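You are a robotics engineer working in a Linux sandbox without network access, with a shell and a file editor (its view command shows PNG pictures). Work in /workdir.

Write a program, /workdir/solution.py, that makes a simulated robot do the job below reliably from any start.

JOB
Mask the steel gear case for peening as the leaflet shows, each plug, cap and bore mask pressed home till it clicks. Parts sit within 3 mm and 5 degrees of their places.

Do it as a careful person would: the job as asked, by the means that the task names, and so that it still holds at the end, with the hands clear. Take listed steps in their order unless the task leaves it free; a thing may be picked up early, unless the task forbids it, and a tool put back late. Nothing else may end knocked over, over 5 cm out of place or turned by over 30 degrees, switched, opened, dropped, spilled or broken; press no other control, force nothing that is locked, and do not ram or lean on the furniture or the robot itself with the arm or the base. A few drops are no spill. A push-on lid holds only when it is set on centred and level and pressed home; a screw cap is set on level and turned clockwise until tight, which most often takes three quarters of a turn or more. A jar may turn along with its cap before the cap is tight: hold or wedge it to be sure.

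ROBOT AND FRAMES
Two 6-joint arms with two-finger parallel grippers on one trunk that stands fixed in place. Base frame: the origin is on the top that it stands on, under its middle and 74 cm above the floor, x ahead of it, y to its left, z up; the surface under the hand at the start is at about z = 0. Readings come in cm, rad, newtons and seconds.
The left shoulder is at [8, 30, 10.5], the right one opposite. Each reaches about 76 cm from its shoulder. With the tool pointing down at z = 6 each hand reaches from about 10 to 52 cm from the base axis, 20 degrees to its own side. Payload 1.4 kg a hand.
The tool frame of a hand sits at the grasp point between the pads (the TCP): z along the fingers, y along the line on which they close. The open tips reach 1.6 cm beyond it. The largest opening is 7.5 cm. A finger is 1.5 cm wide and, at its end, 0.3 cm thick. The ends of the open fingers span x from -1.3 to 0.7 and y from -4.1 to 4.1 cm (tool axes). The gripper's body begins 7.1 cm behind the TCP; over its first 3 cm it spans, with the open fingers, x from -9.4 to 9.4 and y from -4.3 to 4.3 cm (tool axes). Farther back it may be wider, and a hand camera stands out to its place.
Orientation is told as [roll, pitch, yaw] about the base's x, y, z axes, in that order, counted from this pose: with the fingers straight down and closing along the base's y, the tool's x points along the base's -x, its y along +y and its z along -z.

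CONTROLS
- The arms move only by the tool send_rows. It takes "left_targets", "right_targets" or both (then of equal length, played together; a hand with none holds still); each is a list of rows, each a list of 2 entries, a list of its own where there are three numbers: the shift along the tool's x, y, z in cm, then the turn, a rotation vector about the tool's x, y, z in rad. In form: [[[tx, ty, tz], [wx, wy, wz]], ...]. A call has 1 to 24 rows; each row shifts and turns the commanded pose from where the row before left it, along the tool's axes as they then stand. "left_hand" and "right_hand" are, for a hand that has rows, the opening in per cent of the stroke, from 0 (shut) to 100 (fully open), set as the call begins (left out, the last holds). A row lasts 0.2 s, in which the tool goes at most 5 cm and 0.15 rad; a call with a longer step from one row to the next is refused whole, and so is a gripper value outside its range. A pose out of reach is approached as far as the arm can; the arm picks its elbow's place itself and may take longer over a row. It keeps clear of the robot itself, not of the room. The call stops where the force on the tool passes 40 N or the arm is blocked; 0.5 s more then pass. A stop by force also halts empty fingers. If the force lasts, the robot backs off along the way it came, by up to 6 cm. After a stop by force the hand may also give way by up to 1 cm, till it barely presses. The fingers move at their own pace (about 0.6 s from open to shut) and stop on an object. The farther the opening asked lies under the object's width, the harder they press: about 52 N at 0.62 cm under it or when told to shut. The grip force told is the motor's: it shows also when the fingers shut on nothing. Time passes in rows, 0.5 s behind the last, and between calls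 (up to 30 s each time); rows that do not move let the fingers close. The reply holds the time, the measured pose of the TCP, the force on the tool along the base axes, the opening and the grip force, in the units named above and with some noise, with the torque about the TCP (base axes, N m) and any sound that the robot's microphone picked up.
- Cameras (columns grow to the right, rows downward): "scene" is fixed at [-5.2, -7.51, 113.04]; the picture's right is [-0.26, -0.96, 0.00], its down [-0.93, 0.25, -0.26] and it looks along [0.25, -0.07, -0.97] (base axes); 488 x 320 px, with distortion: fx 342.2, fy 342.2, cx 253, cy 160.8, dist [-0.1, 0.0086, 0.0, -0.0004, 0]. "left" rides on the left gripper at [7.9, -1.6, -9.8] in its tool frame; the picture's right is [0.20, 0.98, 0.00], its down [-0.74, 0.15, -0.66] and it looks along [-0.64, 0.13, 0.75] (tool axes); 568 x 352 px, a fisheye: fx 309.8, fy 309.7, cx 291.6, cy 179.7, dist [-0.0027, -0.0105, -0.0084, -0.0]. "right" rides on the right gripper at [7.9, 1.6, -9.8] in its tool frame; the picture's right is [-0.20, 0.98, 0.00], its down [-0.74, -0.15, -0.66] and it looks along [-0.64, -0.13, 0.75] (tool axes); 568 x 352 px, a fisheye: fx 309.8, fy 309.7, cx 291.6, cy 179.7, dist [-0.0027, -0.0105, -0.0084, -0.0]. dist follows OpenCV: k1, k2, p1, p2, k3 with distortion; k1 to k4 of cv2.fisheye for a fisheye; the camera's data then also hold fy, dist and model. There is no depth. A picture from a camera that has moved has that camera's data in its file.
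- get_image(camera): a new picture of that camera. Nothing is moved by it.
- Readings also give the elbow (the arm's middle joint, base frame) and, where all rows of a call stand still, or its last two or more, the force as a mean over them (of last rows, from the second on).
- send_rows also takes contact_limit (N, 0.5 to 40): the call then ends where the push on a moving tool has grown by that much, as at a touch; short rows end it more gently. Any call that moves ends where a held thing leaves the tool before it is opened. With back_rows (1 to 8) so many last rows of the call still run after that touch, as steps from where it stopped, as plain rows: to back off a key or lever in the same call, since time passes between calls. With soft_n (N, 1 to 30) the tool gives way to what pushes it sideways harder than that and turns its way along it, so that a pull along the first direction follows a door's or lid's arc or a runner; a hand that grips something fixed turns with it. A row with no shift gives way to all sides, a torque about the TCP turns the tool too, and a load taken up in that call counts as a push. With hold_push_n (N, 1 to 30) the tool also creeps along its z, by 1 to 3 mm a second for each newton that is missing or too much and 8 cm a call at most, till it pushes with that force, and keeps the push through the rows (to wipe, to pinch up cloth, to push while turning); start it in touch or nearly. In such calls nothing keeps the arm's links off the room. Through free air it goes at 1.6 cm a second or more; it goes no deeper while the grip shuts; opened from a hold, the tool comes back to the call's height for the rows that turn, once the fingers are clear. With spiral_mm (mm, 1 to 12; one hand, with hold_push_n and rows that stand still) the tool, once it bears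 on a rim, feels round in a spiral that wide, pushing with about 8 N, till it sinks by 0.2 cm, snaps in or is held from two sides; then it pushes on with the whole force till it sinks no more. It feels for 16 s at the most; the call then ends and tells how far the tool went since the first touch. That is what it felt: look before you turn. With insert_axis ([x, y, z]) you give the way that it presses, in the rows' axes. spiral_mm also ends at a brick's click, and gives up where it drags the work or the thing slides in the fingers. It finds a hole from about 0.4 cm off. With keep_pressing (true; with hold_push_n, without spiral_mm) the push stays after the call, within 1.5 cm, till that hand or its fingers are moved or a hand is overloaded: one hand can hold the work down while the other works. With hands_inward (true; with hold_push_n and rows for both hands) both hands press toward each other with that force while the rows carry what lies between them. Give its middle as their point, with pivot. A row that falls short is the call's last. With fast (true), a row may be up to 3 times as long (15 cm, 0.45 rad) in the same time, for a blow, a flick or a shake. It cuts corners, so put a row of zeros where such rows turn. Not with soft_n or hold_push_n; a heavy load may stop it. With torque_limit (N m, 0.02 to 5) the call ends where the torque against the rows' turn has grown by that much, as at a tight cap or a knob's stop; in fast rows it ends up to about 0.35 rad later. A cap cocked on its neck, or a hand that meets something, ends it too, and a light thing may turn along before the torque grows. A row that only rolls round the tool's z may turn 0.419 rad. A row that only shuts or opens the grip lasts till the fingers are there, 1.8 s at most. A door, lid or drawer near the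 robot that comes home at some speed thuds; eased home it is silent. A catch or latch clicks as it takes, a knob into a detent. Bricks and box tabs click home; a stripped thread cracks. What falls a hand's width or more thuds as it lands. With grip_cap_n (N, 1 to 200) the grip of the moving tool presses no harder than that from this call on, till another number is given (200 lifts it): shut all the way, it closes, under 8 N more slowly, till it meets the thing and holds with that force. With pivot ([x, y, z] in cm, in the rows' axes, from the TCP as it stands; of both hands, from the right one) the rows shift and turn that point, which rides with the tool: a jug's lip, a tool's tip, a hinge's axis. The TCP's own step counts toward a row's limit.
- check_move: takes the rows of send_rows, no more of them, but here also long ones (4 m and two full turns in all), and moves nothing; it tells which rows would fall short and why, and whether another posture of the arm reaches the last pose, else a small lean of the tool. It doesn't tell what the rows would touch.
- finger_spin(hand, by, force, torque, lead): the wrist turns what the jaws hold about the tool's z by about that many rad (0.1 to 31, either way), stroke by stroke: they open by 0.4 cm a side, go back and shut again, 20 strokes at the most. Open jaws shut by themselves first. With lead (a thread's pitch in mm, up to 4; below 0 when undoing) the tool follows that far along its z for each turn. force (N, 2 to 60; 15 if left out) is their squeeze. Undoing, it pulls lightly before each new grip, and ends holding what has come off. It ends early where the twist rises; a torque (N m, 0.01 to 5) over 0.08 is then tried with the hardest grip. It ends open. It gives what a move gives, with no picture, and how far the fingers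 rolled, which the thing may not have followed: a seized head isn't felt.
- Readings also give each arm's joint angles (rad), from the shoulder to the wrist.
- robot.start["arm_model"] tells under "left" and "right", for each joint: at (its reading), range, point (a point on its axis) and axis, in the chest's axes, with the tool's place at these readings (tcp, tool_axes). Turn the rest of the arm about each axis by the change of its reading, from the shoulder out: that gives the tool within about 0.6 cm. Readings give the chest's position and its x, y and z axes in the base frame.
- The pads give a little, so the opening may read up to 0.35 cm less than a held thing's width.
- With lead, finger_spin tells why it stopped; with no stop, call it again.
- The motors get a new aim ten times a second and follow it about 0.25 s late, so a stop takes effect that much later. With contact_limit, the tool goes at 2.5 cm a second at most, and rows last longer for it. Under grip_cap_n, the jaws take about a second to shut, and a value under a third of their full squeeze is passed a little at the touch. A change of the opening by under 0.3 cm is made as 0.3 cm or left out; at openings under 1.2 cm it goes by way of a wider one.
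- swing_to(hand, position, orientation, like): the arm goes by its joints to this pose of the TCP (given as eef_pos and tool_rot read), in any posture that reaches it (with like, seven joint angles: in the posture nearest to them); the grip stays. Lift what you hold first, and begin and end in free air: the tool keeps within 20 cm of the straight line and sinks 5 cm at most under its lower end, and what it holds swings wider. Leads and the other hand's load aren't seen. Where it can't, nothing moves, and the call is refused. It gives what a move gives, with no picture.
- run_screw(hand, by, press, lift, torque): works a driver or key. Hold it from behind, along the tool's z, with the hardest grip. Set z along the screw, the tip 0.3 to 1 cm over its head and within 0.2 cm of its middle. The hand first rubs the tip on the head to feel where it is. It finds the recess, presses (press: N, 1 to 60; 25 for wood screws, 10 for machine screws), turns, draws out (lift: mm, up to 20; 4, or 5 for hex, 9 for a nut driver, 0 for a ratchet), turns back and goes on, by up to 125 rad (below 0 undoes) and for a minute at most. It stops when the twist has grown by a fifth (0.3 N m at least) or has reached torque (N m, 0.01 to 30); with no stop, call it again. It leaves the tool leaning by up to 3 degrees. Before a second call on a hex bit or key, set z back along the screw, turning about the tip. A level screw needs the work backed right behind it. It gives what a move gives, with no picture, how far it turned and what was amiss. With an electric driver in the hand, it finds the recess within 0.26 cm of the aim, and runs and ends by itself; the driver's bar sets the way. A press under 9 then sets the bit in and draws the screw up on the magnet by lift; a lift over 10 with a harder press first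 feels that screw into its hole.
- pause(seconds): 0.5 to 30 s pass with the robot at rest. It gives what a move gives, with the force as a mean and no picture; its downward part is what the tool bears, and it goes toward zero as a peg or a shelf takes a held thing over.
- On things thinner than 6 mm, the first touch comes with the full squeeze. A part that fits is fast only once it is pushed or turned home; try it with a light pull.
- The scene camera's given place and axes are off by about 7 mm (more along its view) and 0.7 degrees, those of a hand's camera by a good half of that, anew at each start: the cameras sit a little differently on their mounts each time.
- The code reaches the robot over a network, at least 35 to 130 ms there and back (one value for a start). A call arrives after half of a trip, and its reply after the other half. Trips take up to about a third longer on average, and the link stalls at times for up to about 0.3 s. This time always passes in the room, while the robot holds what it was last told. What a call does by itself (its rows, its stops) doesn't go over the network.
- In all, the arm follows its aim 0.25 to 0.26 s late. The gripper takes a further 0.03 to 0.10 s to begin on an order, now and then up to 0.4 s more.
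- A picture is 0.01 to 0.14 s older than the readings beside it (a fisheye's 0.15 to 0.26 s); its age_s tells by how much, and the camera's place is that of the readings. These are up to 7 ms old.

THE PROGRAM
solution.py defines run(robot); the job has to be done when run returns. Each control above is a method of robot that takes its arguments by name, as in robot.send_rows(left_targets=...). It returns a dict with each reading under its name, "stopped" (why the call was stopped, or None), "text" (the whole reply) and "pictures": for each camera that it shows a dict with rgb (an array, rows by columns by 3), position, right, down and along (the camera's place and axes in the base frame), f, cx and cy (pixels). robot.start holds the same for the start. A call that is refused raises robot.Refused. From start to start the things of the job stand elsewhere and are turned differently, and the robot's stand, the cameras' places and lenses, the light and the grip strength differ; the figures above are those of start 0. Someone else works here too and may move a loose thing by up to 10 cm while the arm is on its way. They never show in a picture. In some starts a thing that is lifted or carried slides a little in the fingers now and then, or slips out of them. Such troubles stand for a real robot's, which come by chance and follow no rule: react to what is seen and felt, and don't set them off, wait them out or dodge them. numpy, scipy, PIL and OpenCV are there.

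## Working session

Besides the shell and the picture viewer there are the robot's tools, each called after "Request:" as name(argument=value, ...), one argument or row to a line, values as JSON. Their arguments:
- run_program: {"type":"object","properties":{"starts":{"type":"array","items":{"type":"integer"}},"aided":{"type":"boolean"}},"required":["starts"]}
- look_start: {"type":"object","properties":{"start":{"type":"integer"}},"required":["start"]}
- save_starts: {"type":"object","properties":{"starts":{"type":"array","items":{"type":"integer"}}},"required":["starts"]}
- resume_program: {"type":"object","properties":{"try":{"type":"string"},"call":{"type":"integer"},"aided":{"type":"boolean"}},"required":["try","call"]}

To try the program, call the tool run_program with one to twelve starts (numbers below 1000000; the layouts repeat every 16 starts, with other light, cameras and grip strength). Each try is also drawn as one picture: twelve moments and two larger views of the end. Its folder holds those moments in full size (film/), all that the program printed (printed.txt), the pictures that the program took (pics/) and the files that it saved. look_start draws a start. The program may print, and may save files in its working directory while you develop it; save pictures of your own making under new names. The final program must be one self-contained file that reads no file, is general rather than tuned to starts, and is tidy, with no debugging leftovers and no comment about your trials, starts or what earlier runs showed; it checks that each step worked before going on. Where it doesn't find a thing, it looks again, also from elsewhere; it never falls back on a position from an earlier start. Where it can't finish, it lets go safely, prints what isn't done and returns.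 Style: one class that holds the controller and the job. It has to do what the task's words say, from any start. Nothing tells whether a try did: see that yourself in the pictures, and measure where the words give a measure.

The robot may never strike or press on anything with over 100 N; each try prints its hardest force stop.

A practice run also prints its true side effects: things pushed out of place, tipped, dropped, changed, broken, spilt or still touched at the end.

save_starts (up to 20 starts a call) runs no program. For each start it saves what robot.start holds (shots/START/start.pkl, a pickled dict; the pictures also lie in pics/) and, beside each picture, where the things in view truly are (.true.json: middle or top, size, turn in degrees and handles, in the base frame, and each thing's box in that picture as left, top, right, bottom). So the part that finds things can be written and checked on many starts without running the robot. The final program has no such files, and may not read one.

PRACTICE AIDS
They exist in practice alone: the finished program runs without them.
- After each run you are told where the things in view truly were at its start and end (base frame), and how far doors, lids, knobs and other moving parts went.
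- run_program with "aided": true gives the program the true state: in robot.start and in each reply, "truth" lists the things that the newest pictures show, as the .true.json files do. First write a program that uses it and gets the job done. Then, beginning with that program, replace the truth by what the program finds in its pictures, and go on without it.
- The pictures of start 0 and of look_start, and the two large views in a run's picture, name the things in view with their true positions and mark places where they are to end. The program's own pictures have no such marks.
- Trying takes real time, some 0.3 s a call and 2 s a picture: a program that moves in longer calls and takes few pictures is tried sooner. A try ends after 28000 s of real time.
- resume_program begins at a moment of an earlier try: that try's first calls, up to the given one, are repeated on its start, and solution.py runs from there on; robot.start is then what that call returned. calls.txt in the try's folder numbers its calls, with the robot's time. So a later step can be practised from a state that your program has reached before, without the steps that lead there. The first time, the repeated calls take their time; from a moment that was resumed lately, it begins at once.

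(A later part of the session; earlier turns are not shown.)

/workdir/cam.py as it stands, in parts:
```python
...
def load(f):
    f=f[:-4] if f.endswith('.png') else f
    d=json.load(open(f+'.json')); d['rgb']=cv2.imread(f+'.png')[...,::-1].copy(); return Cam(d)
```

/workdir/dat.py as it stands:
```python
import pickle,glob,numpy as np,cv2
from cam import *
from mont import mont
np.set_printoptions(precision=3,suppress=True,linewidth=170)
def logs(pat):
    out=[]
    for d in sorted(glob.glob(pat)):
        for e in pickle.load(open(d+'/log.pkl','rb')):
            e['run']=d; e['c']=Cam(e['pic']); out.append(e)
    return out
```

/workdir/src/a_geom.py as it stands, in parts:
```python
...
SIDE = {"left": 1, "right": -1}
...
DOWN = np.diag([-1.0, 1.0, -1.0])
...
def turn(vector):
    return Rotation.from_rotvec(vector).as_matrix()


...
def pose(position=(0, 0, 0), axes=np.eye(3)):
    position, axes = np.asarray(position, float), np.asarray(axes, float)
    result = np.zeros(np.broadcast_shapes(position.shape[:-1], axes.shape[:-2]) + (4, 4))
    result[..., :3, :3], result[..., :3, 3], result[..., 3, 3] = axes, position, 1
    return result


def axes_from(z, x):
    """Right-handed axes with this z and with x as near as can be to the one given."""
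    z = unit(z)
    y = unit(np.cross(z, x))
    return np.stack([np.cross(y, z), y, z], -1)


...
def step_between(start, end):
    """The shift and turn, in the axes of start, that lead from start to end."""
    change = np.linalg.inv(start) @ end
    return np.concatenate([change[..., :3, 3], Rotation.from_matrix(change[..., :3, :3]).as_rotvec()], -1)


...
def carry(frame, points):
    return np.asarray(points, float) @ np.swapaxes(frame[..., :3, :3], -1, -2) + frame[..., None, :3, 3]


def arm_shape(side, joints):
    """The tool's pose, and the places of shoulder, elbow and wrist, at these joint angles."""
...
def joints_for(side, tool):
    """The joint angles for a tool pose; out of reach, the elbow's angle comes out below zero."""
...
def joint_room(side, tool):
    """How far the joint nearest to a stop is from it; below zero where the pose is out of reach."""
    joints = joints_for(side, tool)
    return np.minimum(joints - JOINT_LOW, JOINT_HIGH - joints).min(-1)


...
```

```bash
cd /workdir; cat base_exp.py; echo -------; cat solution.py; echo ------; cat findcase.py; echo -----; cat casefit.py
```

```text
import pickle,time
import numpy as np
from scipy.spatial.transform import Rotation as Rot
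np.set_printoptions(precision=3,suppress=True,linewidth=170)
import numpy as np
from scipy.spatial.transform import Rotation as Rot
R0=np.diag([-1.,1,-1])
def rpy2R(r): return Rot.from_euler('xyz',r).as_matrix()@R0
def R2rpy(R): return Rot.from_matrix(R@R0.T).as_euler('xyz')
def rv(v): return Rot.from_rotvec(v).as_matrix()
def log(R): return Rot.from_matrix(R).as_rotvec()
IDX=[0,1,3,4,5,6]
class Arm:
    def __init__(s,start,h):
        m=start['arm_model'][h]; c=np.array(start['chest position'])
        s.at=np.array(m['at'])[IDX]; s.rng=np.array(m['range'])[IDX]
        s.pt=np.array(m['point'])[IDX]+c; s.ax=np.array(m['axis'])[IDX]; s.ax/=np.linalg.norm(s.ax,axis=1)[:,None]
        s.tcp=np.array(m['tcp'])+c; s.R=Rot.from_matrix(np.array(m['tool_axes']).T).as_matrix()
    def fk(s,q,full=False):
        R=np.eye(3);t=np.zeros(3);P=[];A=[]
        for i in range(6):
            P.append(R@s.pt[i]+t);A.append(R@s.ax[i])
            Ri=rv(s.ax[i]*(q[i]-s.at[i])); t=t+R@(s.pt[i]-Ri@s.pt[i]); R=R@Ri
        p=R@s.tcp+t
        if full: return p,R@s.R,np.array(P),np.array(A)
        return p,R@s.R
    def ik(s,p,R,q0=None,n=60):
        q=np.array(s.at if q0 is None else q0,float)
        for i in range(n):
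            pp,RR,P,A=s.fk(q,True)
            e=np.r_[p-pp,20*log(R@RR.T)]
            if np.linalg.norm(e)<1e-3: break
            J=np.vstack([np.cross(A,pp-P).T,20*A.T])
            d=np.linalg.solve(J.T@J+0.5*np.eye(6),J.T@e)
            d*=min(1,0.4/np.abs(d).max())
            q=np.clip(q+d,s.rng[:,0],s.rng[:,1])
        return q,np.linalg.norm(e)
def pose(r,h): return np.array(r[h+'_eef_pos']),rpy2R(r[h+'_tool_rot'])
def rows(p0,R0_,p1,R1,step=2.5,ang=0.12):
    w=log(R0_.T@R1); n=int(max(1,np.ceil(np.linalg.norm(p1-p0)/step),np.ceil(np.linalg.norm(w)/ang)))
    out=[];R=R0_
    for i in range(n):
        out.append([list(map(float,R.T@(p1-p0)/n)),list(map(float,w/n))]); R=R@rv(w/n)
    return out
Z=[[0,0,0],[0,0,0]]
def Rz(a): return rv([0,0,a])
SIDE={'left':1,'right':-1}
LO=np.array([-2.58,-1.536,0.45,-1.536,0.035,-2.059]);HI=np.array([2.58,2.059,3.054,1.536,3.107,2.059])
def aik(side,p,R):
    """side +1 left, -1 right -> joints (...,6), wrist, j4 point, elbow"""
    x,z=R[...,0],R[...,2]
    W=p-16.63*z-4.4*x
    dx,dy=W[...,0]-6,W[...,1]-30*side
    az=np.arctan2(dy,dx);c,s=np.cos(az),np.sin(az)
    zr=z[...,0]*c+z[...,1]*s; zt=-z[...,0]*s+z[...,1]*c
    phi=np.arctan2(zr,-z[...,2])
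    r4=np.hypot(dx,dy)-2-7.4*np.sin(phi); h4=W[...,2]-10.49+7.4*np.cos(phi)
    d=np.hypot(r4,h4);L1,L2=26.4,25.224
    ce=(d*d-L1*L1-L2*L2)/(2*L1*L2); e=np.arccos(np.clip(ce,-1,1))
    q2=np.arctan2(r4,h4)-np.arctan2(L2*np.sin(e),L1+L2*np.cos(e))
    q3=np.where(ce>1,1-ce,e+0.2402)
    q4=np.pi-phi-q2-q3
    q5=np.pi/2+np.arcsin(np.clip(zt,-1,1))
    x0=np.stack([-np.cos(phi)*c,-np.cos(phi)*s,-np.sin(phi)],-1)
    q6=np.arctan2((np.cross(x0,x)*z).sum(-1),(x0*x).sum(-1))
    return np.stack([az*-side,q2,q3,q4,q5,q6],-1)
def margin(side,p,R):
    q=aik(side,p,R); return np.minimum(q-LO,HI-q).min(-1)
-------
import pickle,time
import numpy as np
from scipy.spatial.transform import Rotation as Rot
np.set_printoptions(precision=3,suppress=True,linewidth=170)
import numpy as np
from scipy.spatial.transform import Rotation as Rot
R0=np.diag([-1.,1,-1])
def rpy2R(r): return Rot.from_euler('xyz',r).as_matrix()@R0
def R2rpy(R): return Rot.from_matrix(R@R0.T).as_euler('xyz')
def rv(v): return Rot.from_rotvec(v).as_matrix()
def log(R): return Rot.from_matrix(R).as_rotvec()
IDX=[0,1,3,4,5,6]
class Arm:
    def __init__(s,start,h):
        m=start['arm_model'][h]; c=np.array(start['chest position'])
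        s.at=np.array(m['at'])[IDX]; s.rng=np.array(m['range'])[IDX]
        s.pt=np.array(m['point'])[IDX]+c; s.ax=np.array(m['axis'])[IDX]; s.ax/=np.linalg.norm(s.ax,axis=1)[:,None]
        s.tcp=np.array(m['tcp'])+c; s.R=Rot.from_matrix(np.array(m['tool_axes']).T).as_matrix()
    def fk(s,q,full=False):
        R=np.eye(3);t=np.zeros(3);P=[];A=[]
        for i in range(6):
            P.append(R@s.pt[i]+t);A.append(R@s.ax[i])
            Ri=rv(s.ax[i]*(q[i]-s.at[i])); t=t+R@(s.pt[i]-Ri@s.pt[i]); R=R@Ri
        p=R@s.tcp+t
        if full: return p,R@s.R,np.array(P),np.array(A)
        return p,R@s.R
    def ik(s,p,R,q0=None,n=60):
        q=np.array(s.at if q0 is None else q0,float)
        for i in range(n):
            pp,RR,P,A=s.fk(q,True)
            e=np.r_[p-pp,20*log(R@RR.T)]
            if np.linalg.norm(e)<1e-3: break
            J=np.vstack([np.cross(A,pp-P).T,20*A.T])
            d=np.linalg.solve(J.T@J+0.5*np.eye(6),J.T@e)
            d*=min(1,0.4/np.abs(d).max())
            q=np.clip(q+d,s.rng[:,0],s.rng[:,1])
        return q,np.linalg.norm(e)
def pose(r,h): return np.array(r[h+'_eef_pos']),rpy2R(r[h+'_tool_rot'])
def rows(p0,R0_,p1,R1,step=2.5,ang=0.12):
    w=log(R0_.T@R1); n=int(max(1,np.ceil(np.linalg.norm(p1-p0)/step),np.ceil(np.linalg.norm(w)/ang)))
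    out=[];R=R0_
    for i in range(n):
        out.append([list(map(float,R.T@(p1-p0)/n)),list(map(float,w/n))]); R=R@rv(w/n)
    return out
Z=[[0,0,0],[0,0,0]]
def Rz(a): return rv([0,0,a])
SIDE={'left':1,'right':-1}
LO=np.array([-2.58,-1.536,0.45,-1.536,0.035,-2.059]);HI=np.array([2.58,2.059,3.054,1.536,3.107,2.059])
def aik(side,p,R):
    """side +1 left, -1 right -> joints (...,6), wrist, j4 point, elbow"""
    x,z=R[...,0],R[...,2]
    W=p-16.63*z-4.4*x
    dx,dy=W[...,0]-6,W[...,1]-30*side
    az=np.arctan2(dy,dx);c,s=np.cos(az),np.sin(az)
    zr=z[...,0]*c+z[...,1]*s; zt=-z[...,0]*s+z[...,1]*c
    phi=np.arctan2(zr,-z[...,2])
    r4=np.hypot(dx,dy)-2-7.4*np.sin(phi); h4=W[...,2]-10.49+7.4*np.cos(phi)
    d=np.hypot(r4,h4);L1,L2=26.4,25.224
    ce=(d*d-L1*L1-L2*L2)/(2*L1*L2); e=np.arccos(np.clip(ce,-1,1))
    q2=np.arctan2(r4,h4)-np.arctan2(L2*np.sin(e),L1+L2*np.cos(e))
    q3=np.where(ce>1,1-ce,e+0.2402)
    q4=np.pi-phi-q2-q3
    q5=np.pi/2+np.arcsin(np.clip(zt,-1,1))
    x0=np.stack([-np.cos(phi)*c,-np.cos(phi)*s,-np.sin(phi)],-1)
    q6=np.arctan2((np.cross(x0,x)*z).sum(-1),(x0*x).sum(-1))
    return np.stack([az*-side,q2,q3,q4,q5,q6],-1)
def margin(side,p,R):
    q=aik(side,p,R); return np.minimum(q-LO,HI-q).min(-1)
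def run(robot):
    log_=[]; last=[robot.start]; rng=np.random.default_rng(1)
    def sw(h,p,R):
        try: r=robot.swing_to(hand=h,position=list(map(float,p)),orientation=list(map(float,R2rpy(R))))
        except robot.Refused as e: print('refused',h,p,e); return
        last[0]=r; return r
    def pic(c,tag):
        r=robot.get_image(camera=c); log_.append(dict(tag=tag,cam=c,pic=r['pictures'][c],truth=r['truth'],read={k:v for k,v in last[0].items() if k not in('pictures','text','truth')})); return r
    sw('left',[20,45,12],Rz(0.7)@R0); sw('right',[20,-45,12],Rz(-0.7)@R0)
    r=pic('scene','scene')
    c=[t['centre'] for t in r['truth'] if t['name'].startswith('steel')]
    cc=np.array(c[0]) if c else np.array([32.5,-8,2.5])
    body=np.array([[x,y,z] for x,z in[(0.7,1.6),(0.7,-6),(-9.4,-5.2),(-9.4,-7.5),(-7.5,-20),(-1,-20)] for y in(-4.3,4.3)]+[[9.4,y,z] for y in(-3,3) for z in(-8,-11.5)])
    for h in SIDE:
        n=0
        while n<16:
            R=rv(np.r_[rng.normal(0,0.3,2),0])@Rz(rng.uniform(-3,3))@R0
            look=cc+np.r_[rng.uniform(-5,5),rng.uniform(-9,9),0]
            p=look-R@(np.array([7.9,0,-9.8])+np.array([-0.55,0,0.83])*rng.uniform(20,26))
            B=p+body@R.T
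            if margin(SIDE[h],p,R)<0.1 or B[:,2].min()<7.5 or B[:,0].max()>47 or p[0]<18: continue
            if not sw(h,p,R): continue
            n+=1
            last[0]=robot.send_rows(**{h+'_targets':[Z]})
            pic(h,'case')
            if n%2==0:
                d=rng.normal(0,0.4,3)
                last[0]=robot.send_rows(**{h+'_targets':[[list(d),[0,0,0]],Z]}); pic(h,'case')
        sw(h,[20,45*SIDE[h],12],Rz(0.7*SIDE[h])@R0)
    pickle.dump(log_,open('log.pkl','wb'))
------
from casefit import *
from kin import rv
m=dict(xr=6.4,y1=2.2,y2=6.6,y3=11.0,ye=11.6,xe=2.1,yb=4.5,ys=-5.4,zb=3.0,zbore=3.0,zp=1.5,zd=4.1,zs=5.0,rr=1.04,hr=0.34,ry=1.34,hy=0.64,rs=1.1,rd=1.0,ps=0.3,pd=0.4,Rb=3.89,hb=2.94,Rs=3.09,hs=2.14,rc=2.0,ox=0.,oy=0.)
def find(c):
    P,T,I=points(m);k=np.array([i==99 or circles(m)[i][3]>0.9 for i in I]);P=P[k][::2];T=T[k][::2]
    G=grads(c.rgb,0.9);best=[]
    d=np.mgrid[20:45:0.4,-40:25:0.4].reshape(2,-1).T;d=np.c_[d,0*d[:,0]]
    uv,n=normals(c,P+[32,-10,0],T)
    q=np.round(c.proj(P[None]+d[:,None])).astype(int);x=np.clip(q[...,0],0,487);y=np.clip(q[...,1],0,319)
    sc=(np.minimum(np.abs(G[0][y,x]*n[:,0]+G[1][y,x]*n[:,1]),0.5)-np.minimum(np.abs(G[0][y,x]*n[:,1]-G[1][y,x]*n[:,0]),0.5)).mean(1)
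    k=sc.argmax();return d[k],sc[k],sc[np.linalg.norm(d-d[k],axis=1)>2].max()
if __name__=='__main__':
    for s in range(16): print(s,find(load(f'shots/{s}/pics/000_scene')))
-----
from dat import *
from kin import rv
from scipy.optimize import least_squares
from scipy.ndimage import map_coordinates
import copy
names=dict(xr=6.4,y1=2.15,y2=6.45,y3=10.8,ye=11.4,xe=2.1,yb=4.2,ys=-5.4,zb=3.0,zbore=3.0,zp=1.6,zd=4.0,zs=5.0,rr=1.0,hr=0.35,ry=1.3,hy=0.6,rs=1.05,rd=1.0,ps=0.27,pd=0.36,Rb=3.7,hb=2.8,Rs=2.9,hs=2.0,rc=2.0,ox=0.,oy=0.)
def circles(m):
    C=[]
    for sx in(-1,1):
        for y,t in zip([-m['y3'],-m['y2'],-m['y1'],m['y1'],m['y2'],m['y3']],'srryrs'):
            C.append((t,sx*m['xr'],-sx*y))
        C.append(('d',sx*m['xe'],-sx*m['ye']));C.append(('y',sx*m['xe'],sx*m['ye']))
    out=[]
    for t,x,y in C:
        out.append((x,y,m['zb'],m['r'+t]))
        if t in'ry': out.append((x,y,m['zb'],m['h'+t]))
        else: out.append((x,y,m['z'+t],m['p'+t]))
    out+=[(0,m['yb'],m['zbore'],m['Rb']),(0,m['yb'],m['zbore'],m['hb']),(0,m['ys'],m['zbore'],m['Rs']),(0,m['ys'],m['zbore'],m['hs'])]
    return out
NS=[24 if c[3]>0.9 else 12 for c in circles(names)][:-4]+[60]*4
def points(m):
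    P=[];T=[];I=[]
    for i,((x,y,z,r),n) in enumerate(zip(circles(m),NS)):
        a=np.arange(n)*2*np.pi/n
        P.append(np.c_[x+r*np.cos(a),y+r*np.sin(a),np.full(n,z)]);T.append(np.c_[-np.sin(a),np.cos(a),0*a]);I+=[i]*n
    X,Y,rc=8.4,13.6,m['rc']
    for s in(-1,1):
        t=np.linspace(-11,11,30);P.append(np.c_[0*t+s*X+m['ox'],t,0*t+m['zp']]);T.append(np.tile([0,s,0],(30,1)));I+=[99]*30
        t=np.linspace(-6,6,16);P.append(np.c_[t,0*t+s*Y+m['oy'],0*t+m['zp']]);T.append(np.tile([-s,0,0],(16,1)));I+=[99]*16
        for s2 in(-1,1):
            a=np.linspace(0.2,1.37,5);P.append(np.c_[s*(X-rc+rc*np.cos(a)),s2*(Y-rc+rc*np.sin(a)),0*a+m['zp']]);T.append(np.c_[-s*np.sin(a),s2*np.cos(a),0*a]*s*s2);I+=[99]*5
    return np.vstack(P),np.vstack(T),np.array(I)
def moved(c,d):
    c=copy.copy(c);c.p=c.p+d[:3];c.R=rv(d[3:])@c.R;return c
def grads(rgb,s):
    g=cv2.GaussianBlur(np.sqrt(rgb.astype(np.float32).mean(2)+5),(0,0),s)
    return cv2.Sobel(g,cv2.CV_32F,1,0)/8,cv2.Sobel(g,cv2.CV_32F,0,1)/8
def samp(im,uv): return map_coordinates(im,[uv[...,1],uv[...,0]],order=1,cval=0)
def normals(c,P,T):
    uv=c.proj(P);t=c.proj(P+0.01*T)-uv;t/=np.linalg.norm(t,axis=1)[:,None];return uv,np.c_[t[:,1],-t[:,0]]
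def fingers(c,h):
    m=np.zeros(c.rgb.shape[:2],np.uint8)
    for poly in([(210,140),(226,170),(240,300),(400,300),(370,115),(385,115),(420,180),(520,255),(480,352),(100,352),(105,280),(185,180)],):
        p=np.array(poly)
        if h=='left': p[:,0]=583-p[:,0]
        cv2.fillPoly(m,[p],1)
    return cv2.dilate(m,np.ones((17,17),np.uint8))
def search(c,G,P,T,occ,w):
    uv,n=normals(c,P,T)
    ok=(uv[:,0]>6)&(uv[:,0]<561)&(uv[:,1]>6)&(uv[:,1]<345);ok&=samp(occ.astype(np.float32),uv)<0.5
    s=np.arange(-w,w+0.01,0.25);q=uv[:,None]+n[:,None]*s[:,None]
    g=np.abs(samp(G[0],q)*n[:,:1]+samp(G[1],q)*n[:,1:])
    k=g.argmax(1);ok&=(k>0)&(k<len(s)-1);k=np.clip(k,1,len(s)-2);i=np.arange(len(k))
    a,b,d=g[i,k-1],g[i,k],g[i,k+1];off=s[k]+0.25*0.5*(a-d)/(a-2*b+d-1e-9)
    ok&=b>0.12
    return ok,uv+n*off[:,None],n,b
def fit(c,h,m,org,coarse=True):
    P,T,I=points(m);P=P+org;occ=fingers(c,h)
    if coarse:
        G=grads(c.rgb,2.0);best=(-1,)
        for dz in(-1.2,-0.6,0,0.6,1.2):
          for yaw in(-0.04,0,0.04):
            c1=moved(c,np.array([0,0,dz,0,0,yaw]));uv,n=normals(c1,P,T)
            ok=(uv[:,0]>0)&(uv[:,0]<567)&(uv[:,1]>0)&(uv[:,1]<351)&(I<99);uv=uv[ok];n=n[ok]
            d=np.mgrid[-42:43:3,-42:43:3].reshape(2,-1).T;q=np.round(uv[None]+d[:,None]).astype(int)
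            x=np.clip(q[...,0],0,567);y=np.clip(q[...,1],0,351)
            sc=(np.minimum(np.abs(G[0][y,x]*n[:,0]+G[1][y,x]*n[:,1]),0.3)-np.minimum(np.abs(G[0][y,x]*n[:,1]-G[1][y,x]*n[:,0]),0.3))*(1-occ[y,x])
            sc=sc.sum(1);k=sc.argmax()
            if sc[k]>best[0]:best=(sc[k],c1,P[ok],uv+d[k])
        c0=best[1];r=least_squares(lambda d:np.r_[(moved(c0,d).proj(best[2])-best[3]).ravel(),d[:3]*10,d[3:]*100],np.zeros(6));c=moved(c0,r.x)
    for w,s in[(7,1.5),(5,1.2),(4,1),(3,0.8),(2,0.7),(2,0.7)][0 if coarse else 3:]:
        ok,q,n,b=search(c,grads(c.rgb,s),P,T,occ,w);wt=np.minimum(b[ok],0.6)/0.6
        r=least_squares(lambda d:np.r_[((moved(c,d).proj(P[ok])-q[ok])*n[ok]).sum(1)*wt,d[:3]*.1,d[3:]],np.zeros(6),loss='cauchy',f_scale=w/6);c=moved(c,r.x)
    res=((c.proj(P[ok])-q[ok])*n[ok]).sum(1)
    return c,ok,q,n,b,res
def draw(c,m,org,k=2):
    im=cv2.resize(c.rgb[...,::-1],None,fx=k,fy=k,interpolation=cv2.INTER_CUBIC)
    for u in (c.proj(points(m)[0]+org)+0.5)*k-0.5: cv2.circle(im,tuple(np.round(u*8).astype(int)),8,(0,0,255),-1,cv2.LINE_AA,3)
    return im
if __name__=='__main__':
    L=logs('runs/005_*');org={'12':[32.5,-21,0],'3':[32.5,-26,0],'4':[32.5,-10,0],'5':[32.5,-25,0]}
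    V=[(load(f'runs/003_start0/pics/{k:03d}_right'),'right',np.array([32.5,-25,0])) for k in(0,23,26,28,30,32,34)]
    V+=[(e['c'],e['cam'],np.array(org[e['run'].split('start')[1]])) for e in L if e['tag']=='case' and e['run'][-1] in'23']
    m=dict(names);F=[fit(c,h,m,o) for c,h,o in V]
    keys=[k for k in m if k not in()]
    for it in range(5):
        good=[i for i,f in enumerate(F) if (np.abs(f[5])<0.7).sum()>150]
        def res(x):
            mm=dict(zip(keys,x));P=points(mm)[0];out=[(mm['zs']-5)*np.ones(1)*100]
            for j,i in enumerate(good):
                c,ok,q,n,b,_=F[i];out.append(((moved(c,x[len(keys)+6*j:][:6]).proj(P[ok]+V[i][2])-q[ok])*n[ok]).sum(1)*np.minimum(b[ok],0.6)/0.6)
            return np.concatenate(out)
        r=least_squares(res,np.r_[[m[k] for k in keys],np.zeros(6*len(good))],loss='cauchy',f_scale=0.4,max_nfev=12)
        m=dict(zip(keys,r.x))
        for j,i in enumerate(good): F[i]=(moved(F[i][0],r.x[len(keys)+6*j:][:6]),)+F[i][1:]
        F=[fit(F[i][0] if i in good else V[i][0],V[i][1],m,V[i][2],i not in good) for i in range(len(V))]
        print(len(good),{k:round(float(v),3) for k,v in m.items()})
    from kin import log
    for f,v in zip(F,V): print(len(f[5]),round(np.median(np.abs(f[5])),2),f[0].p-v[0].p,np.degrees(log(f[0].R@v[0].R.T)))
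    pickle.dump(m,open('tmp/model.pkl','wb'))
    mont([draw(F[i][0],m,V[i][2]) for i in(1,4,6,7)],2,'tmp/a.png',0.75)
```

View /workdir/start0/pics/000_scene.png

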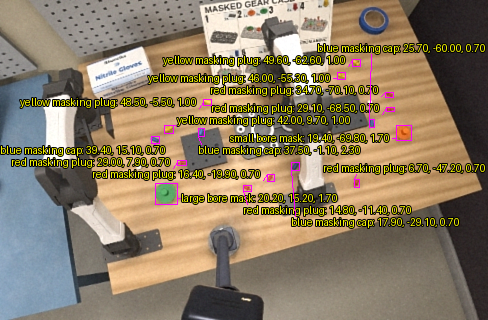

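```bash
cd /workdir; cat prof.py; echo ------; cat cal2.py; echo -----; cat fing.py; echo ----; cat dat.py cam.py mont.py; ls runs runs/003_start0/pics
```

```text
from core import *
import pickle,glob
from mont import mont
from scipy.optimize import least_squares
np.set_printoptions(precision=3,suppress=True,linewidth=170)
L=[e for d in sorted(glob.glob('runs/005_*')) for e in pickle.load(open(d+'/log.pkl','rb'))]
KIND=dict(red='red',yellow='yellow',blue='blue',white='white',large='green',small='orange')
def init(v,kind):
    n,lab,st,cen=cv2.connectedComponentsWithStats((v.like[kind]>0.5).astype(np.uint8))
    k=min([i for i in range(1,n) if 250<st[i,4]<20000],key=lambda i:np.linalg.norm(cen[i]-[292,105]));m=(lab==k)
    Ln=SHAPES[kind][-1][-1][0];best=(0,)
    tilt={'red':97,'yellow':103,'blue':90}.get(kind,0);h={'red':.72,'yellow':1.,'blue':.7,'white':.9}.get(kind,1.7)
    for hh in(h-.6,h,h+1.6):
      for a in np.radians(np.arange(0,360 if tilt else 1,10)):
        t=np.radians(tilt);z=np.array([np.sin(t)*np.cos(a),np.sin(t)*np.sin(a),np.cos(t)])
        P=pose(on_level(v,cen[k],hh)-z*Ln/2,axes_from(z,[.3,.2,1]))
        s=silhouette(v,P,SHAPES[kind],np.zeros(m.shape,np.uint8));d=cen[k]-np.argwhere(s).mean(0)[::-1]
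        P=shifted(P,on_level(v,cen[k]+d,hh)-on_level(v,cen[k],hh));s=silhouette(v,P,SHAPES[kind],np.zeros(m.shape,np.uint8))>0
        iou=(s&m).sum()/(s|m).sum()
        if iou>best[0]:best=(iou,P)
    return best
ims=[];G={}
for i,e in enumerate(L):
    if e['tag'] not in KIND: continue
    kind=KIND[e['tag']];v=make_view(e['pic']);v.pose=v.told;add_colours(v)
    try: iou,P=init(v,kind)
    except ValueError: print(i,kind,'none');continue
    S=part_strength(v,kind,np.zeros(v.rgb.shape[:2],np.uint8))
    f=fit_edges(v,np.linalg.inv(v.pose)@P,lambda s:outline(v,s,SHAPES[kind]),S,[5,4,3,2,2],np.diag(1/np.array([1,1,1,.1,.1,.01])**2))
    G.setdefault(kind,[]).append([v,f.seen,S,f.share])
def mk(kind,x):
    if kind in('red','yellow'): return [[(0,x[0]),(x[1],x[2]),(x[3],x[2])],[(x[3],SHAPES[kind][1][0][1]),(x[4],SHAPES[kind][1][0][1])],[(x[4],x[5]),(2.8-x[6],x[5]),(2.8,x[5]-x[6])]]
    if kind in('blue','white'): H=SHAPES[kind][0][-1][0];return [[(0,x[0]),(H-x[1],x[0]),(H,x[0]-x[2])]]
X0=dict(red=[.2,.3,.3,1,1.25,.6,.1],yellow=[.5,.3,.6,1,1.25,.7,.1],blue=[.7,.2,.15])
for kind,x in X0.items():
    x=np.array(x,float);g=[a for a in G[kind] if a[3]>0.5]
    for it in range(3):
        goals=[]
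        for a in g:
            v,seen,S,_=a;a[1]=seen=fit_edges(v,seen,lambda s:outline(v,s,mk(kind,x)),S,[2,2],np.diag(1/np.array([1,1,1,.1,.1,.01])**2)).seen
            sp,n=edge_pixels(v,seen,*outline(v,seen,mk(kind,x)));o=np.arange(-2.5,2.51,.1);sh=S(sp[:,None]+n[:,None]*o[:,None],n[:,None],2)
            goals.append((sp+n*o[sh.argmax(1)][:,None])[sh.max(1)>.5])
        def res(z):
            out=[];sh=mk(kind,z[:len(x)]);c=ring(48)
            for j,(a,q) in enumerate(zip(g,goals)):
                d=z[len(x)+5*j:][:5];seen=a[1]@nudge(np.r_[d,0]);sd=[]
                for pc in sh:
                    s=pixels(a[0],carry(seen,np.vstack([c*r+UP*h for h,r in pc])));hl=s[cv2.convexHull(s.astype(np.float32),returnPoints=False).ravel()]
                    t=unit(np.roll(hl,-1,0)-hl);sd.append((((q[:,None]-hl)*t[:,::-1]*[1,-1]).sum(-1)).max(1))
                out+=[np.min(sd,0),d*[.5,.5,.5,20,20]]
            return np.concatenate(out)
        r=least_squares(res,np.r_[x,np.zeros(5*len(g))],loss='cauchy',f_scale=.5,diff_step=None,max_nfev=12);x=r.x[:len(x)]
        print(kind,len(g),x,np.median(np.abs(r.fun)))
    SHAPES[kind]=mk(kind,x)
for kind,g in G.items():
    for v,seen,S,sh in g[:5]:
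        sp,n=edge_pixels(v,seen,*outline(v,seen,SHAPES[kind]));c=sp.mean(0).astype(int);R=75 if kind in('green','orange') else 38;k=228/(2*R)
        M=np.array([[k,0,-k*(c[0]-R)],[0,k,-k*(c[1]-R)]]);im=cv2.warpAffine(v.rgb[...,::-1],M,(228,228),flags=cv2.INTER_CUBIC)
        for u in sp@M[:,:2].T+M[:,2]: cv2.circle(im,tuple(np.round(u*8).astype(int)),6,(255,255,255),-1,cv2.LINE_AA,3)
        ims.append(im)
mont(ims,7,'tmp/a.png')
------
from casefit import *
from kin import *
D=pickle.load(open('tmp/cal.pkl','rb'))
for s,L in D.items():
    st=pickle.load(open(f'shots/{s}/start.pkl','rb'))
    for h in('left','right'):
        a=Arm(st,h);E=[e for e in L if e['cam']==h and e['frac']>0.7 and e['n']>150]
        print(s,h,len(E),[round(e['frac'],1) for e in L if e['cam']==h and e['frac']<=0.7])
        rows=[]
        for e in E:
            q=np.array(e['read'][h+'_joint angles'])[IDX];p,R,P,A=a.fk(q,True);c=e['c']
            J=np.vstack([np.cross(A,c.p-P).T,A.T]);err=np.r_[e['true'][0]-c.p,log(e['true'][1]@c.R.T)]
            M=np.zeros((6,6));M[:3,:3]=R;M[3:,3:]=R
            g=np.array([0,0,-1.]);com=p-8*R[:,2]-4*R[:,0]
            tau=np.array([np.cross(com-P[i],g)@A[i] for i in range(6)])
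            rows.append((J,M,err,q,tau))
        W=np.diag([1,1,1,15,15,15.])
        for name in('off','off+mount','+sag','+sag+gain'):
            def X(r):
                J,M,err,q,tau=r
                return np.hstack([J,np.eye(6)[:,:2]]+([M] if name!='off' else [])+([J*tau/30] if 'sag' in name else [])+([J*(q-a.at)] if 'gain' in name else []))
            A_=np.vstack([W@X(r) for r in rows]);b=np.concatenate([W@r[2] for r in rows])
            pri=np.r_[[2]*6,.1,.1,[.4]*3,[15]*3,[3]*12][:A_.shape[1]]
            x=np.linalg.lstsq(np.vstack([A_,np.diag(pri)]),np.r_[b,0*pri],rcond=None)[0]
            res=np.array([r[2]-X(r)@x for r in rows])
            print('  ',name,'rms cm',res[:,:3].std(0),'deg',np.degrees(res[:,3:].std(0)),'dq',np.degrees(x[:6]).round(1),x[6:11].round(2),np.degrees(x[14:]).round(1))
            if name=='+sag' and s==4 and h=='right':
                for r,d in zip(rows,res): print('      ',r[3].round(2),np.degrees(np.linalg.solve(r[0],d)).round(2))
-----
from casefit import *
from kin import *
V=[]
for s in range(16):
    st=pickle.load(open(f'shots/{s}/start.pkl','rb'))
    for h in('left','right'):
        c=Cam(st['pictures'][h]);p=np.array(st[h+'_eef_pos']);R=rpy2R(st[h+'_tool_rot'])
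        c.p=(c.p-p)@R;c.R=R.T@c.R;V.append((c,st[h+'_finger_gap'],h,s))
# outline vertices: (x, offset outward from pad, z)
x0=np.array([[-4.2,0,-2.6],[-2.3,0,-0.6],[-0.45,0,1.6],[0.7,0,1.6],[0.7,.27,1.6],[0.7,.65,-1.5],[0.7,1.8,-4.5]]).ravel()
def verts(x):
    return x.reshape(7,3)
NSEG=[14,14,6,2,14,18]
def pts(x,gap):
    v=verts(x);P=[];T=[]
    for a,b,n in zip(v[:-1],v[1:],NSEG):
        t=(np.arange(n)+0.5)/n*0.84+0.08;P.append(a+t[:,None]*(b-a));T.append(np.tile((b-a)/np.linalg.norm(b-a),(n,1)))
    P=np.vstack(P)+[0,gap/2,0];T=np.vstack(T)
    return np.vstack([P,P*[1,-1,1]]),np.vstack([T,-T*[1,-1,1]])
def srch(c,P,T,w,sg):
    G=grads(c.rgb,sg);uv,n=normals(c,P,T);s=np.arange(-w,w+.01,.25);q=uv[:,None]+n[:,None]*s[:,None]
    g=(samp(G[0],q)*n[:,:1]+samp(G[1],q)*n[:,1:])*SG
    k=g.argmax(1);ok=(k>0)&(k<len(s)-1);k=np.clip(k,1,len(s)-2);i=np.arange(len(k))
    a,b,d=g[i,k-1],g[i,k],g[i,k+1];off=s[k]+0.125*(a-d)/(a-2*b+d-1e-9)
    return ok&(b>0.4),uv+n*off[:,None],n
x=x0.copy();D=np.zeros((32,6))
P,T=pts(x,7.5);uv,n=normals(V[1][0],P,T);SG=1 if n[3,0]*(292-uv[3,0])>0 else -1
pri=np.r_[[1/.6]*3,[1/.007]*3]*0.8
for w,sg in[(22,2),(14,2),(8,1.5),(5,1),(3,.8),(2,.8),(2,.8)]:
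    S=[srch(moved(c,D[i]),*pts(x,g),w,sg) for i,(c,g,h,s) in enumerate(V)]
    def res(z):
        out=[(z[:21]-x0)*np.array([1,1,9,1,1,9,1,1,3,1,1,1,1,1,1,1,1,1,1,1,9])]
        for i,(c,g,h,s) in enumerate(V):
            ok,q,n=S[i];d=z[21+6*i:][:6];out+=[((moved(c,d).proj(pts(z[:21],g)[0][ok])-q[ok])*n[ok]).sum(1),d*pri]
        return np.concatenate(out)
    sp=[np.r_[np.ones(21),np.zeros(192)][None].repeat(21,0)]
    for i in range(32):
        r=np.zeros(213);r[:21]=1;r[21+6*i:][:6]=1;sp.append(r[None].repeat(S[i][0].sum()+6,0))
    r=least_squares(res,np.r_[x,D.ravel()],loss='soft_l1',f_scale=w/8,jac_sparsity=np.vstack(sp),max_nfev=30,x_scale=np.r_[np.ones(21),np.tile([1,1,1,.03,.03,.03],32)])
    x=r.x[:21];D=r.x[21:].reshape(32,6);print(w,np.median(np.abs(r.fun)),np.mean([s[0].sum() for s in S]))
print(verts(x));print(D.mean(0),D.std(0));print(np.degrees(D[:,3:]).std(0))
print(D[::2].mean(0),D[1::2].mean(0))
for i in(8,9,26,27): print(V[i][2:],D[i,:3],np.degrees(D[i,3:]))
ims=[]
for i in(7,12):
    c=moved(V[i][0],D[i]);im=cv2.resize((((c.rgb[...,::-1]/255.)**0.55)*255).astype(np.uint8),None,fx=3,fy=3,interpolation=cv2.INTER_CUBIC)
    for u in (c.proj(pts(x,7.5)[0])+0.5)*3-0.5: cv2.circle(im,tuple(np.round(u*8).astype(int)),10,(0,0,255),-1,cv2.LINE_AA,3)
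    ims.append(im[330:870,300:1500])
mont(ims,1,'tmp/a.png')
----
import pickle,glob,numpy as np,cv2
from cam import *
from mont import mont
np.set_printoptions(precision=3,suppress=True,linewidth=170)
def logs(pat):
    out=[]
    for d in sorted(glob.glob(pat)):
        for e in pickle.load(open(d+'/log.pkl','rb')):
            e['run']=d; e['c']=Cam(e['pic']); out.append(e)
    return out
import json,cv2,numpy as np
from scipy.spatial.transform import Rotation as Rot
class Cam:
    def __init__(s,d):
        s.p=np.array(d['position'],float); s.R=Rot.from_matrix(np.array([d['right'],d['down'],d['along']],float).T).as_matrix()
        s.f=np.array([d['f'],d.get('fy',d['f'])]); s.c=np.array([d['cx'],d['cy']]); s.k=np.array(d['dist'],float); s.fish=d['model']=='fisheye'; s.rgb=d.get('rgb')
    def projc(s,X):
        if s.fish:
            r=np.hypot(X[...,0],X[...,1])+1e-12; t=np.arctan2(r,X[...,2]); t2=t*t; k=s.k
            td=t*(1+t2*(k[0]+t2*(k[1]+t2*(k[2]+t2*k[3]))))
            return X[...,:2]*(td/r)[...,None]*s.f+s.c
        x=X[...,0]/X[...,2];y=X[...,1]/X[...,2];r2=x*x+y*y;k=s.k
        g=1+r2*(k[0]+r2*(k[1]+r2*k[4]))
        return np.stack([x*g+2*k[2]*x*y+k[3]*(r2+2*x*x),y*g+k[2]*(r2+2*y*y)+2*k[3]*x*y],-1)*s.f+s.c
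    def proj(s,X): return s.projc((np.asarray(X,float)-s.p)@s.R)
    def rayc(s,uv):
        uv=np.asarray(uv,float); K=np.array([[s.f[0],0,s.c[0]],[0,s.f[1],s.c[1]],[0,0,1]])
        if s.fish:
            m=(uv-s.c)/s.f; td=np.linalg.norm(m,axis=-1)+1e-12; t=td.copy(); k=s.k
            for i in range(12):
                t2=t*t; t=td/(1+t2*(k[0]+t2*(k[1]+t2*(k[2]+t2*k[3]))))
            return np.concatenate([m*(np.sin(t)/td)[...,None],np.cos(t)[...,None]],-1)
        n=cv2.undistortPoints(uv.reshape(-1,1,2),K,s.k).reshape(uv.shape)
        d=np.concatenate([n,np.ones(n.shape[:-1]+(1,))],-1); return d/np.linalg.norm(d,axis=-1,keepdims=True)
    def ray(s,uv): return s.rayc(uv)@s.R.T
    def plane(s,uv,z=0,n=(0,0,1)):
        d=s.ray(uv); n=np.array(n,float); return s.p+d*((z-s.p@n)/(d@n))[...,None]
def load(f):
    f=f[:-4] if f.endswith('.png') else f
    d=json.load(open(f+'.json')); d['rgb']=cv2.imread(f+'.png')[...,::-1].copy(); return Cam(d)
import sys,cv2,numpy as np
def mont(ims,cols,out,scale=1,labels=None):
    ims=[cv2.imread(i) if isinstance(i,str) else i for i in ims]
    if scale!=1: ims=[cv2.resize(i,None,fx=scale,fy=scale,interpolation=cv2.INTER_CUBIC if scale>1 else cv2.INTER_AREA) for i in ims]
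    h=max(i.shape[0] for i in ims);w=max(i.shape[1] for i in ims)
    rows=-(-len(ims)//cols); o=np.zeros((rows*h,cols*w,3),np.uint8)
    for k,i in enumerate(ims):
        o[k//cols*h:k//cols*h+i.shape[0],k%cols*w:k%cols*w+i.shape[1]]=i
        if labels: cv2.putText(o,str(labels[k]),(k%cols*w+3,k//cols*h+14),0,0.45,(255,0,255),1)
    cv2.imwrite(out,o)
if __name__=='__main__':
    fs=sys.argv[4:]
    mont(fs,int(sys.argv[2]),sys.argv[1],float(sys.argv[3]),[f.split('/')[-1][:-4] for f in fs])
runs:
002_start1
003_start0
004_start4
005_start12
005_start3
005_start4
005_start5
006_start13
006_start4

runs/003_start0/pics:
000_left.json
000_left.png
000_right.json
000_right.png
000_scene.json
000_scene.png
021_right.json
021_right.png
023_right.json
023_right.png
026_right.json
026_right.png
028_right.json
028_right.png
030_right.json
030_right.png
032_right.json
032_right.png
034_right.json
034_right.png
037_right.json
037_right.png
038_scene.json
038_scene.png
```

View /workdir/shots/0/pics/000_right.png

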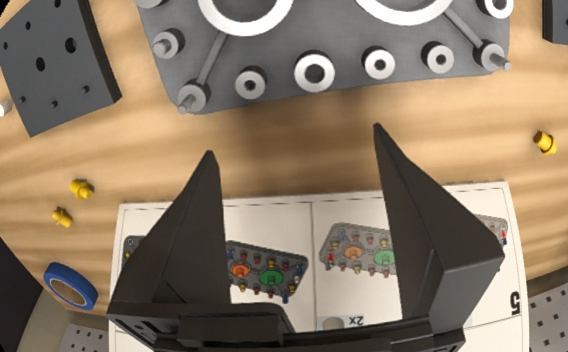

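```bash
cd /workdir; cat src/a_geom.py src/b_things.py src/c_vision.py > core.py; cat > t1.py <<'E'
from core import *
import pickle
np.set_printoptions(precision=3,suppress=True,linewidth=170)
st=pickle.load(open('shots/0/start.pkl','rb'))
for h in SIDE:
    T=pose(st[h+'_eef_pos'],Rotation.from_euler('xyz',st[h+'_tool_rot']).as_matrix()@DOWN)
    q=joints_for(SIDE[h],T);print(q,st[h+'_joint angles'],step_between(arm_shape(SIDE[h],q)[0],T))
for p,zA,zB in[((19.6,0.3,13),(-0.40,-0.67,-0.63),(0.67,0.26,-0.70)),((30,0,13),(-0.09,-0.74,-0.67),(0.82,0.33,-0.47)),((37.6,13,10),(0.2,-0.52,-0.83),(0.55,0.76,-0.35))]:
    A=pose(p,axes_from(zA,-np.array(zB)))
    for phi in(-120,-90,-60,-30,0,30,60,90,120,180):
        RB=axes_from(-A[:3,0],A[:3,2])@turn([0,0,np.radians(phi)])
        B=pose(carry(A,[[2.6,0,0.7]])[0],RB)
        print(p,phi,joint_room(1,A).round(2),joint_room(-1,B).round(2),joints_for(-1,B))
E
python3 t1.py
```

```text
[-0.007  0.445  1.281  1.431 -0.007 -0.011] [0.007, 0.445, 0.0, 1.283, 1.429, 1.564, 0.01] [ 0.  0.  0. -0.  0. -0.]
[0.009 0.455 1.285 1.423 0.003 0.009] [0.009, 0.456, 0.0, 1.286, 1.422, 1.567, 0.009] [-0.  0. -0.  0.  0.  0.]
(19.6, 0.3, 13) -120 0.65 0.66 [ 1.677 -0.08   2.146  0.816 -0.763 -1.391]
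(19.6, 0.3, 13) -90 0.65 0.69 [ 1.652 -0.027  2.049  0.836 -0.756 -0.901]
(19.6, 0.3, 13) -60 0.65 0.67 [ 1.606 -0.011  1.973  0.855 -0.742 -0.437]
(19.6, 0.3, 13) -30 0.65 0.66 [ 1.549 -0.032  1.937  0.865 -0.723  0.015]
(19.6, 0.3, 13) 0 0.65 0.67 [ 1.49  -0.088  1.949  0.861 -0.7    0.466]
(19.6, 0.3, 13) 30 0.65 0.69 [ 1.44  -0.167  2.007  0.845 -0.679  0.931]
(19.6, 0.3, 13) 60 0.65 0.63 [ 1.413 -0.254  2.096  0.824 -0.667  1.424]
(19.6, 0.3, 13) 90 0.65 0.09 [ 1.423 -0.328  2.194  0.806 -0.671  1.958]
(19.6, 0.3, 13) 120 0.65 -0.49 [ 1.474 -0.362  2.274  0.799 -0.694  2.542]
(19.6, 0.3, 13) 180 0.65 -0.45 [ 1.629 -0.262  2.301  0.798 -0.749 -2.502]
(30, 0, 13) -120 0.77 -0.17 [ 1.331 -0.159  2.54  -0.067 -0.8   -2.222]
(30, 0, 13) -90 0.77 0.37 [ 1.353 -0.107  2.44  -0.002 -0.817 -1.676]
(30, 0, 13) -60 0.77 0.65 [ 1.345 -0.091  2.346  0.069 -0.81  -1.161]
(30, 0, 13) -30 0.77 0.72 [ 1.31  -0.108  2.281  0.128 -0.785 -0.671]
(30, 0, 13) 0 0.77 0.74 [ 1.257 -0.153  2.258  0.163 -0.745 -0.195]
(30, 0, 13) 30 0.77 0.72 [ 1.194 -0.217  2.281  0.168 -0.696  0.276]
(30, 0, 13) 60 0.77 0.65 [ 1.133 -0.289  2.347  0.146 -0.647  0.753]
(30, 0, 13) 90 0.77 0.56 [ 1.092 -0.353  2.439  0.099 -0.614  1.247]
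(30, 0, 13) 120 0.77 0.28 [ 1.087 -0.39   2.538  0.036 -0.61   1.767]
(30, 0, 13) 180 0.77 -0.85 [ 1.198 -0.326  2.645 -0.085 -0.699  2.897]
(37.6, 13, 10) -120 0.77 -0.51 [ 0.991  0.369  2.357 -0.803 -0.041 -2.564]
(37.6, 13, 10) -90 0.77 0.02 [ 1.035  0.335  2.313 -0.723 -0.083 -2.025]
(37.6, 13, 10) -60 0.77 0.55 [ 1.047  0.297  2.251 -0.623 -0.094 -1.498]
(37.6, 13, 10) -30 0.77 0.81 [ 1.027  0.265  2.19  -0.531 -0.075 -0.981]
(37.6, 13, 10) 0 0.77 0.85 [ 0.98   0.246  2.146 -0.468 -0.031 -0.474]
(37.6, 13, 10) 30 0.77 0.87 [ 0.919  0.241  2.129 -0.447  0.026  0.029]
(37.6, 13, 10) 60 0.77 0.85 [ 0.859  0.251  2.146 -0.472  0.082  0.532]
(37.6, 13, 10) 90 0.77 0.81 [ 0.815  0.275  2.19  -0.539  0.124  1.04 ]
(37.6, 13, 10) 120 0.77 0.49 [ 0.798  0.308  2.251 -0.633  0.14   1.558]
(37.6, 13, 10) 180 0.77 -0.58 [ 0.861  0.375  2.357 -0.808  0.081  2.627]
```

```bash
cd /workdir; cat > exp_tail.py <<'E'

np.set_printoptions(precision=2,suppress=True,linewidth=170)
Z=[[0,0,0],[0,0,0]]
def run(robot):
    last=[robot.start]
    def rd(h): r=last[0];return pose(r[h+'_eef_pos'],Rotation.from_euler('xyz',r[h+'_tool_rot']).as_matrix()@DOWN)
    def sw(h,T):
        try: last[0]=robot.swing_to(hand=h,position=T[:3,3].tolist(),orientation=Rotation.from_matrix(T[:3,:3]@DOWN).as_euler('xyz').tolist());print('swing',h,step_between(T,rd(h)))
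        except robot.Refused as e: print('refused',h,e)
    def rows(h,rr,**k):
        last[0]=r=robot.send_rows(**{h+'_targets':rr},**k);return r
    for p,zA,zB,phi in[((19.6,0.3,13),(-0.40,-0.67,-0.63),(0.67,0.26,-0.70),-90),((37.6,13,10),(0.2,-0.52,-0.83),(0.55,0.76,-0.35),90),((30,0,13),(-0.09,-0.74,-0.67),(0.82,0.33,-0.47),0)]:
        A=pose(p,axes_from(zA,-np.array(zB)))
        RB=axes_from(-A[:3,0],A[:3,2])@turn([0,0,np.radians(phi)])
        B=pose(carry(A,[[2.6,0,0.7]])[0],RB)
        sw('right',pose([25,-35,14],DOWN));sw('left',A);rows('left',[Z]*3,left_hand=10)
        sw('right',B@pose([0,0,-9]));rows('right',[Z]*2,right_hand=35)
        print(robot.check_move(right_targets=[[[0,0,1],[0,0,0]]]*9)['text'])
        for i in range(9):
            r=rows('right',[[[0,0,1],[0,0,0]]])
            print(i,step_between(B,rd('right')),step_between(A,rd('left'))[:3],r['stopped'],r['right_ft_force'])
            if i in(4,8): robot.get_image(camera='right')
        print(r['text'])
        robot.get_image(camera='left');robot.get_image(camera='scene')
        rows('right',[[[0,0,-3],[0,0,0]]]*3)
E
cat core.py exp_tail.py > solution.py
```

```text
(no output)
```

Request:
run_program(
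  starts=[0],
)

```text
start 0: the program ran to its end; ended at 44 s after 60 calls; force stops 0; side effects: none; picture: runs/007_start0/film.png
truly, at the start (base frame, cm): large bore mask middle [20.2, 15.2, 1.7], turned 52.0 degrees; small bore mask middle [19.4, -69.8, 1.7], turned 122.0 degrees; red masking plug middle [29.0, 7.9, 0.7], turned -28.0 degrees; red masking plug middle [16.4, -19.9, 0.7], turned -170.0 degrees; red masking plug middle [14.8, -11.4, 0.7], turned 108.0 degrees; red masking plug middle [34.7, -70.1, 0.7], turned -59.0 degrees; red masking plug middle [29.1, -68.5, 0.7], turned 136.0 degrees; red masking plug middle [6.7, -47.2, 0.7], turned -110.0 degrees; yellow masking plug middle [42.0, 9.7, 1.0], turned 150.0 degrees; yellow masking plug middle [48.5, -5.5, 1.0], turned -69.0 degrees; yellow masking plug middle [49.6, -62.6, 1.0], turned 26.0 degrees; yellow masking plug middle [46.0, -55.3, 1.0], turned -66.0 degrees; blue masking cap middle [37.5, -1.1, 2.3], turned 14.0 degrees; blue masking cap middle [39.4, 15.1, 0.7], turned 53.0 degrees; blue masking cap middle [25.7, -60.0, 0.7], turned -14.0 degrees; blue masking cap middle [17.9, -29.1, 0.7], turned 133.0 degrees
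truly, at the end (base frame, cm): large bore mask middle [20.2, 15.2, 1.7], turned 52.0 degrees; small bore mask middle [19.4, -69.8, 1.7], turned 122.0 degrees; red masking plug middle [29.0, 7.9, 0.7], turned -28.0 degrees; red masking plug middle [34.7, -70.1, 0.7], turned -59.0 degrees; red masking plug middle [29.1, -68.5, 0.7], turned 136.0 degrees; yellow masking plug middle [42.0, 9.7, 1.0], turned 150.0 degrees; yellow masking plug middle [48.5, -5.5, 1.0], turned -69.0 degrees; yellow masking plug middle [49.6, -62.6, 1.0], turned 26.0 degrees; yellow masking plug middle [46.0, -55.3, 1.0], turned -66.0 degrees; blue masking cap middle [37.5, -1.1, 2.3], turned 14.0 degrees; blue masking cap middle [39.4, 15.1, 0.7], turned 53.0 degrees; blue masking cap middle [25.7, -60.0, 0.7], turned -14.0 degrees; blue masking cap middle [17.9, -29.1, 0.7], turned 133.0 degrees; white masking cap middle [31.2, 22.2, 0.9], turned 157.0 degrees; mask holder middle [31.5, -0.5, 1.2], turned -90.0 degrees; steel gear case middle [32.5, -26.0, 2.5], turned -90.0 degrees
.32 -0.46  0.01  0.01 -0.  ] [0.05 0.26 0.15] None [-3.3, -3.4, 0.4]
clock: 27.4
left_eef_pos: [37.39, 12.98, 9.78]
left_tool_rot: [-0.476, 0.363, 0.947]
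left_ft_force: [-1.7, 0.3, -1.2]
left_torque: [-0.09, 0.1, -0.01]
left_finger_gap: 0.86
left_gripper_force: 0.1
left_joint angles: [0.161, 0.103, 0.0, 2.018, 0.705, 1.063, 1.279]
left_elbow: [10.7, 29.19, 36.79]
right_eef_pos: [35.98, 10.21, 10.13]
right_tool_rot: [1.166, -0.452, -0.435]
right_ft_force: [-3.3, -3.4, 0.4]
right_torque: [-0.02, 0.01, 0.01]
right_finger_gap: 2.64
right_gripper_force: 0.1
right_joint angles: [0.813, 0.262, 0.0, 2.208, -0.532, 1.442, 1.035]
right_elbow: [12.08, -23.59, 35.99]
right joints allow a turn about the tool's z of: [0.873, -3.142]
chest position: [-0.0, -0.0, 10.49]
chest axes: [[1.0, 0.0, 0.0], [0.0, 1.0, 0.0], [0.0, 0.0, 1.0]]
swing right [ 0.13  0.13  0.32  0.    0.01 -0.  ]
swing left [-0.07  0.17 -0.06 -0.   -0.01 -0.01]
swing right [ 0.04 -0.01  0.03  0.    0.01 -0.01]
every row is in reach
0 [-0.05 -0.06 -8.14  0.   -0.   -0.  ] [-0.03  0.16 -0.04] None [-1.7, 2.1, 2.7]
1 [-0.24 -0.17 -7.34  0.   -0.01  0.01] [-0.03  0.15 -0.03] None [-1.5, -0.1, 1.0]
2 [-0.15 -0.07 -6.34  0.   -0.01  0.  ] [-0.04  0.15 -0.04] None [-0.7, 0.5, 2.4]
3 [-0.14 -0.17 -5.33  0.   -0.01  0.  ] [-0.04  0.15 -0.04] None [-2.1, 0.3, 2.7]
4 [-0.09 -0.24 -4.34  0.   -0.01  0.  ] [-0.03  0.14 -0.04] None [-1.6, -0.8, 1.1]
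5 [-0.16 -0.18 -3.35  0.   -0.01  0.  ] [-0.03  0.14 -0.04] None [-1.3, -0.2, 1.0]
6 [-0.19 -0.14 -2.21  0.   -0.01  0.  ] [-0.03  0.14 -0.04] None [-0.8, -0.6, 1.0]
7 [-0.07 -0.22 -1.24  0.   -0.01  0.  ] [-0.03  0.13 -0.04] None [-0.5, 0.8, 1.6]
8 [-0.02 -0.23 -0.27 -0.   -0.01  0.  ] [-0.03  0.13 -0.04] None [-1.0, -0.7, 0.7]
clock: 42.8
left_eef_pos: [29.96, 0.12, 12.94]
left_tool_rot: [-0.702, 0.491, 0.391]
left_ft_force: [-1.6, 0.9, -0.3]
left_torque: [0.04, -0.01, 0.03]
left_finger_gap: 0.86
left_gripper_force: 0.1
left_joint angles: [0.51, 0.162, 0.0, 1.957, 0.625, 0.82, 1.243]
left_elbow: [11.5, 26.91, 36.62]
right_eef_pos: [27.72, -1.57, 14.03]
right_tool_rot: [-0.888, -0.738, 1.456]
right_ft_force: [-1.0, -0.7, 0.7]
right_torque: [-0.02, 0.02, -0.01]
right_finger_gap: 2.64
right_gripper_force: 0.1
right_joint angles: [1.258, -0.169, 0.0, 2.265, 0.161, 2.316, -0.199]
right_elbow: [5.19, -32.3, 36.48]
right joints allow a turn about the tool's z of: [2.269, -1.92]
chest position: [-0.0, -0.0, 10.49]
chest axes: [[1.0, 0.0, 0.0], [0.0, 1.0, 0.0], [0.0, 0.0, 1.0]]
```

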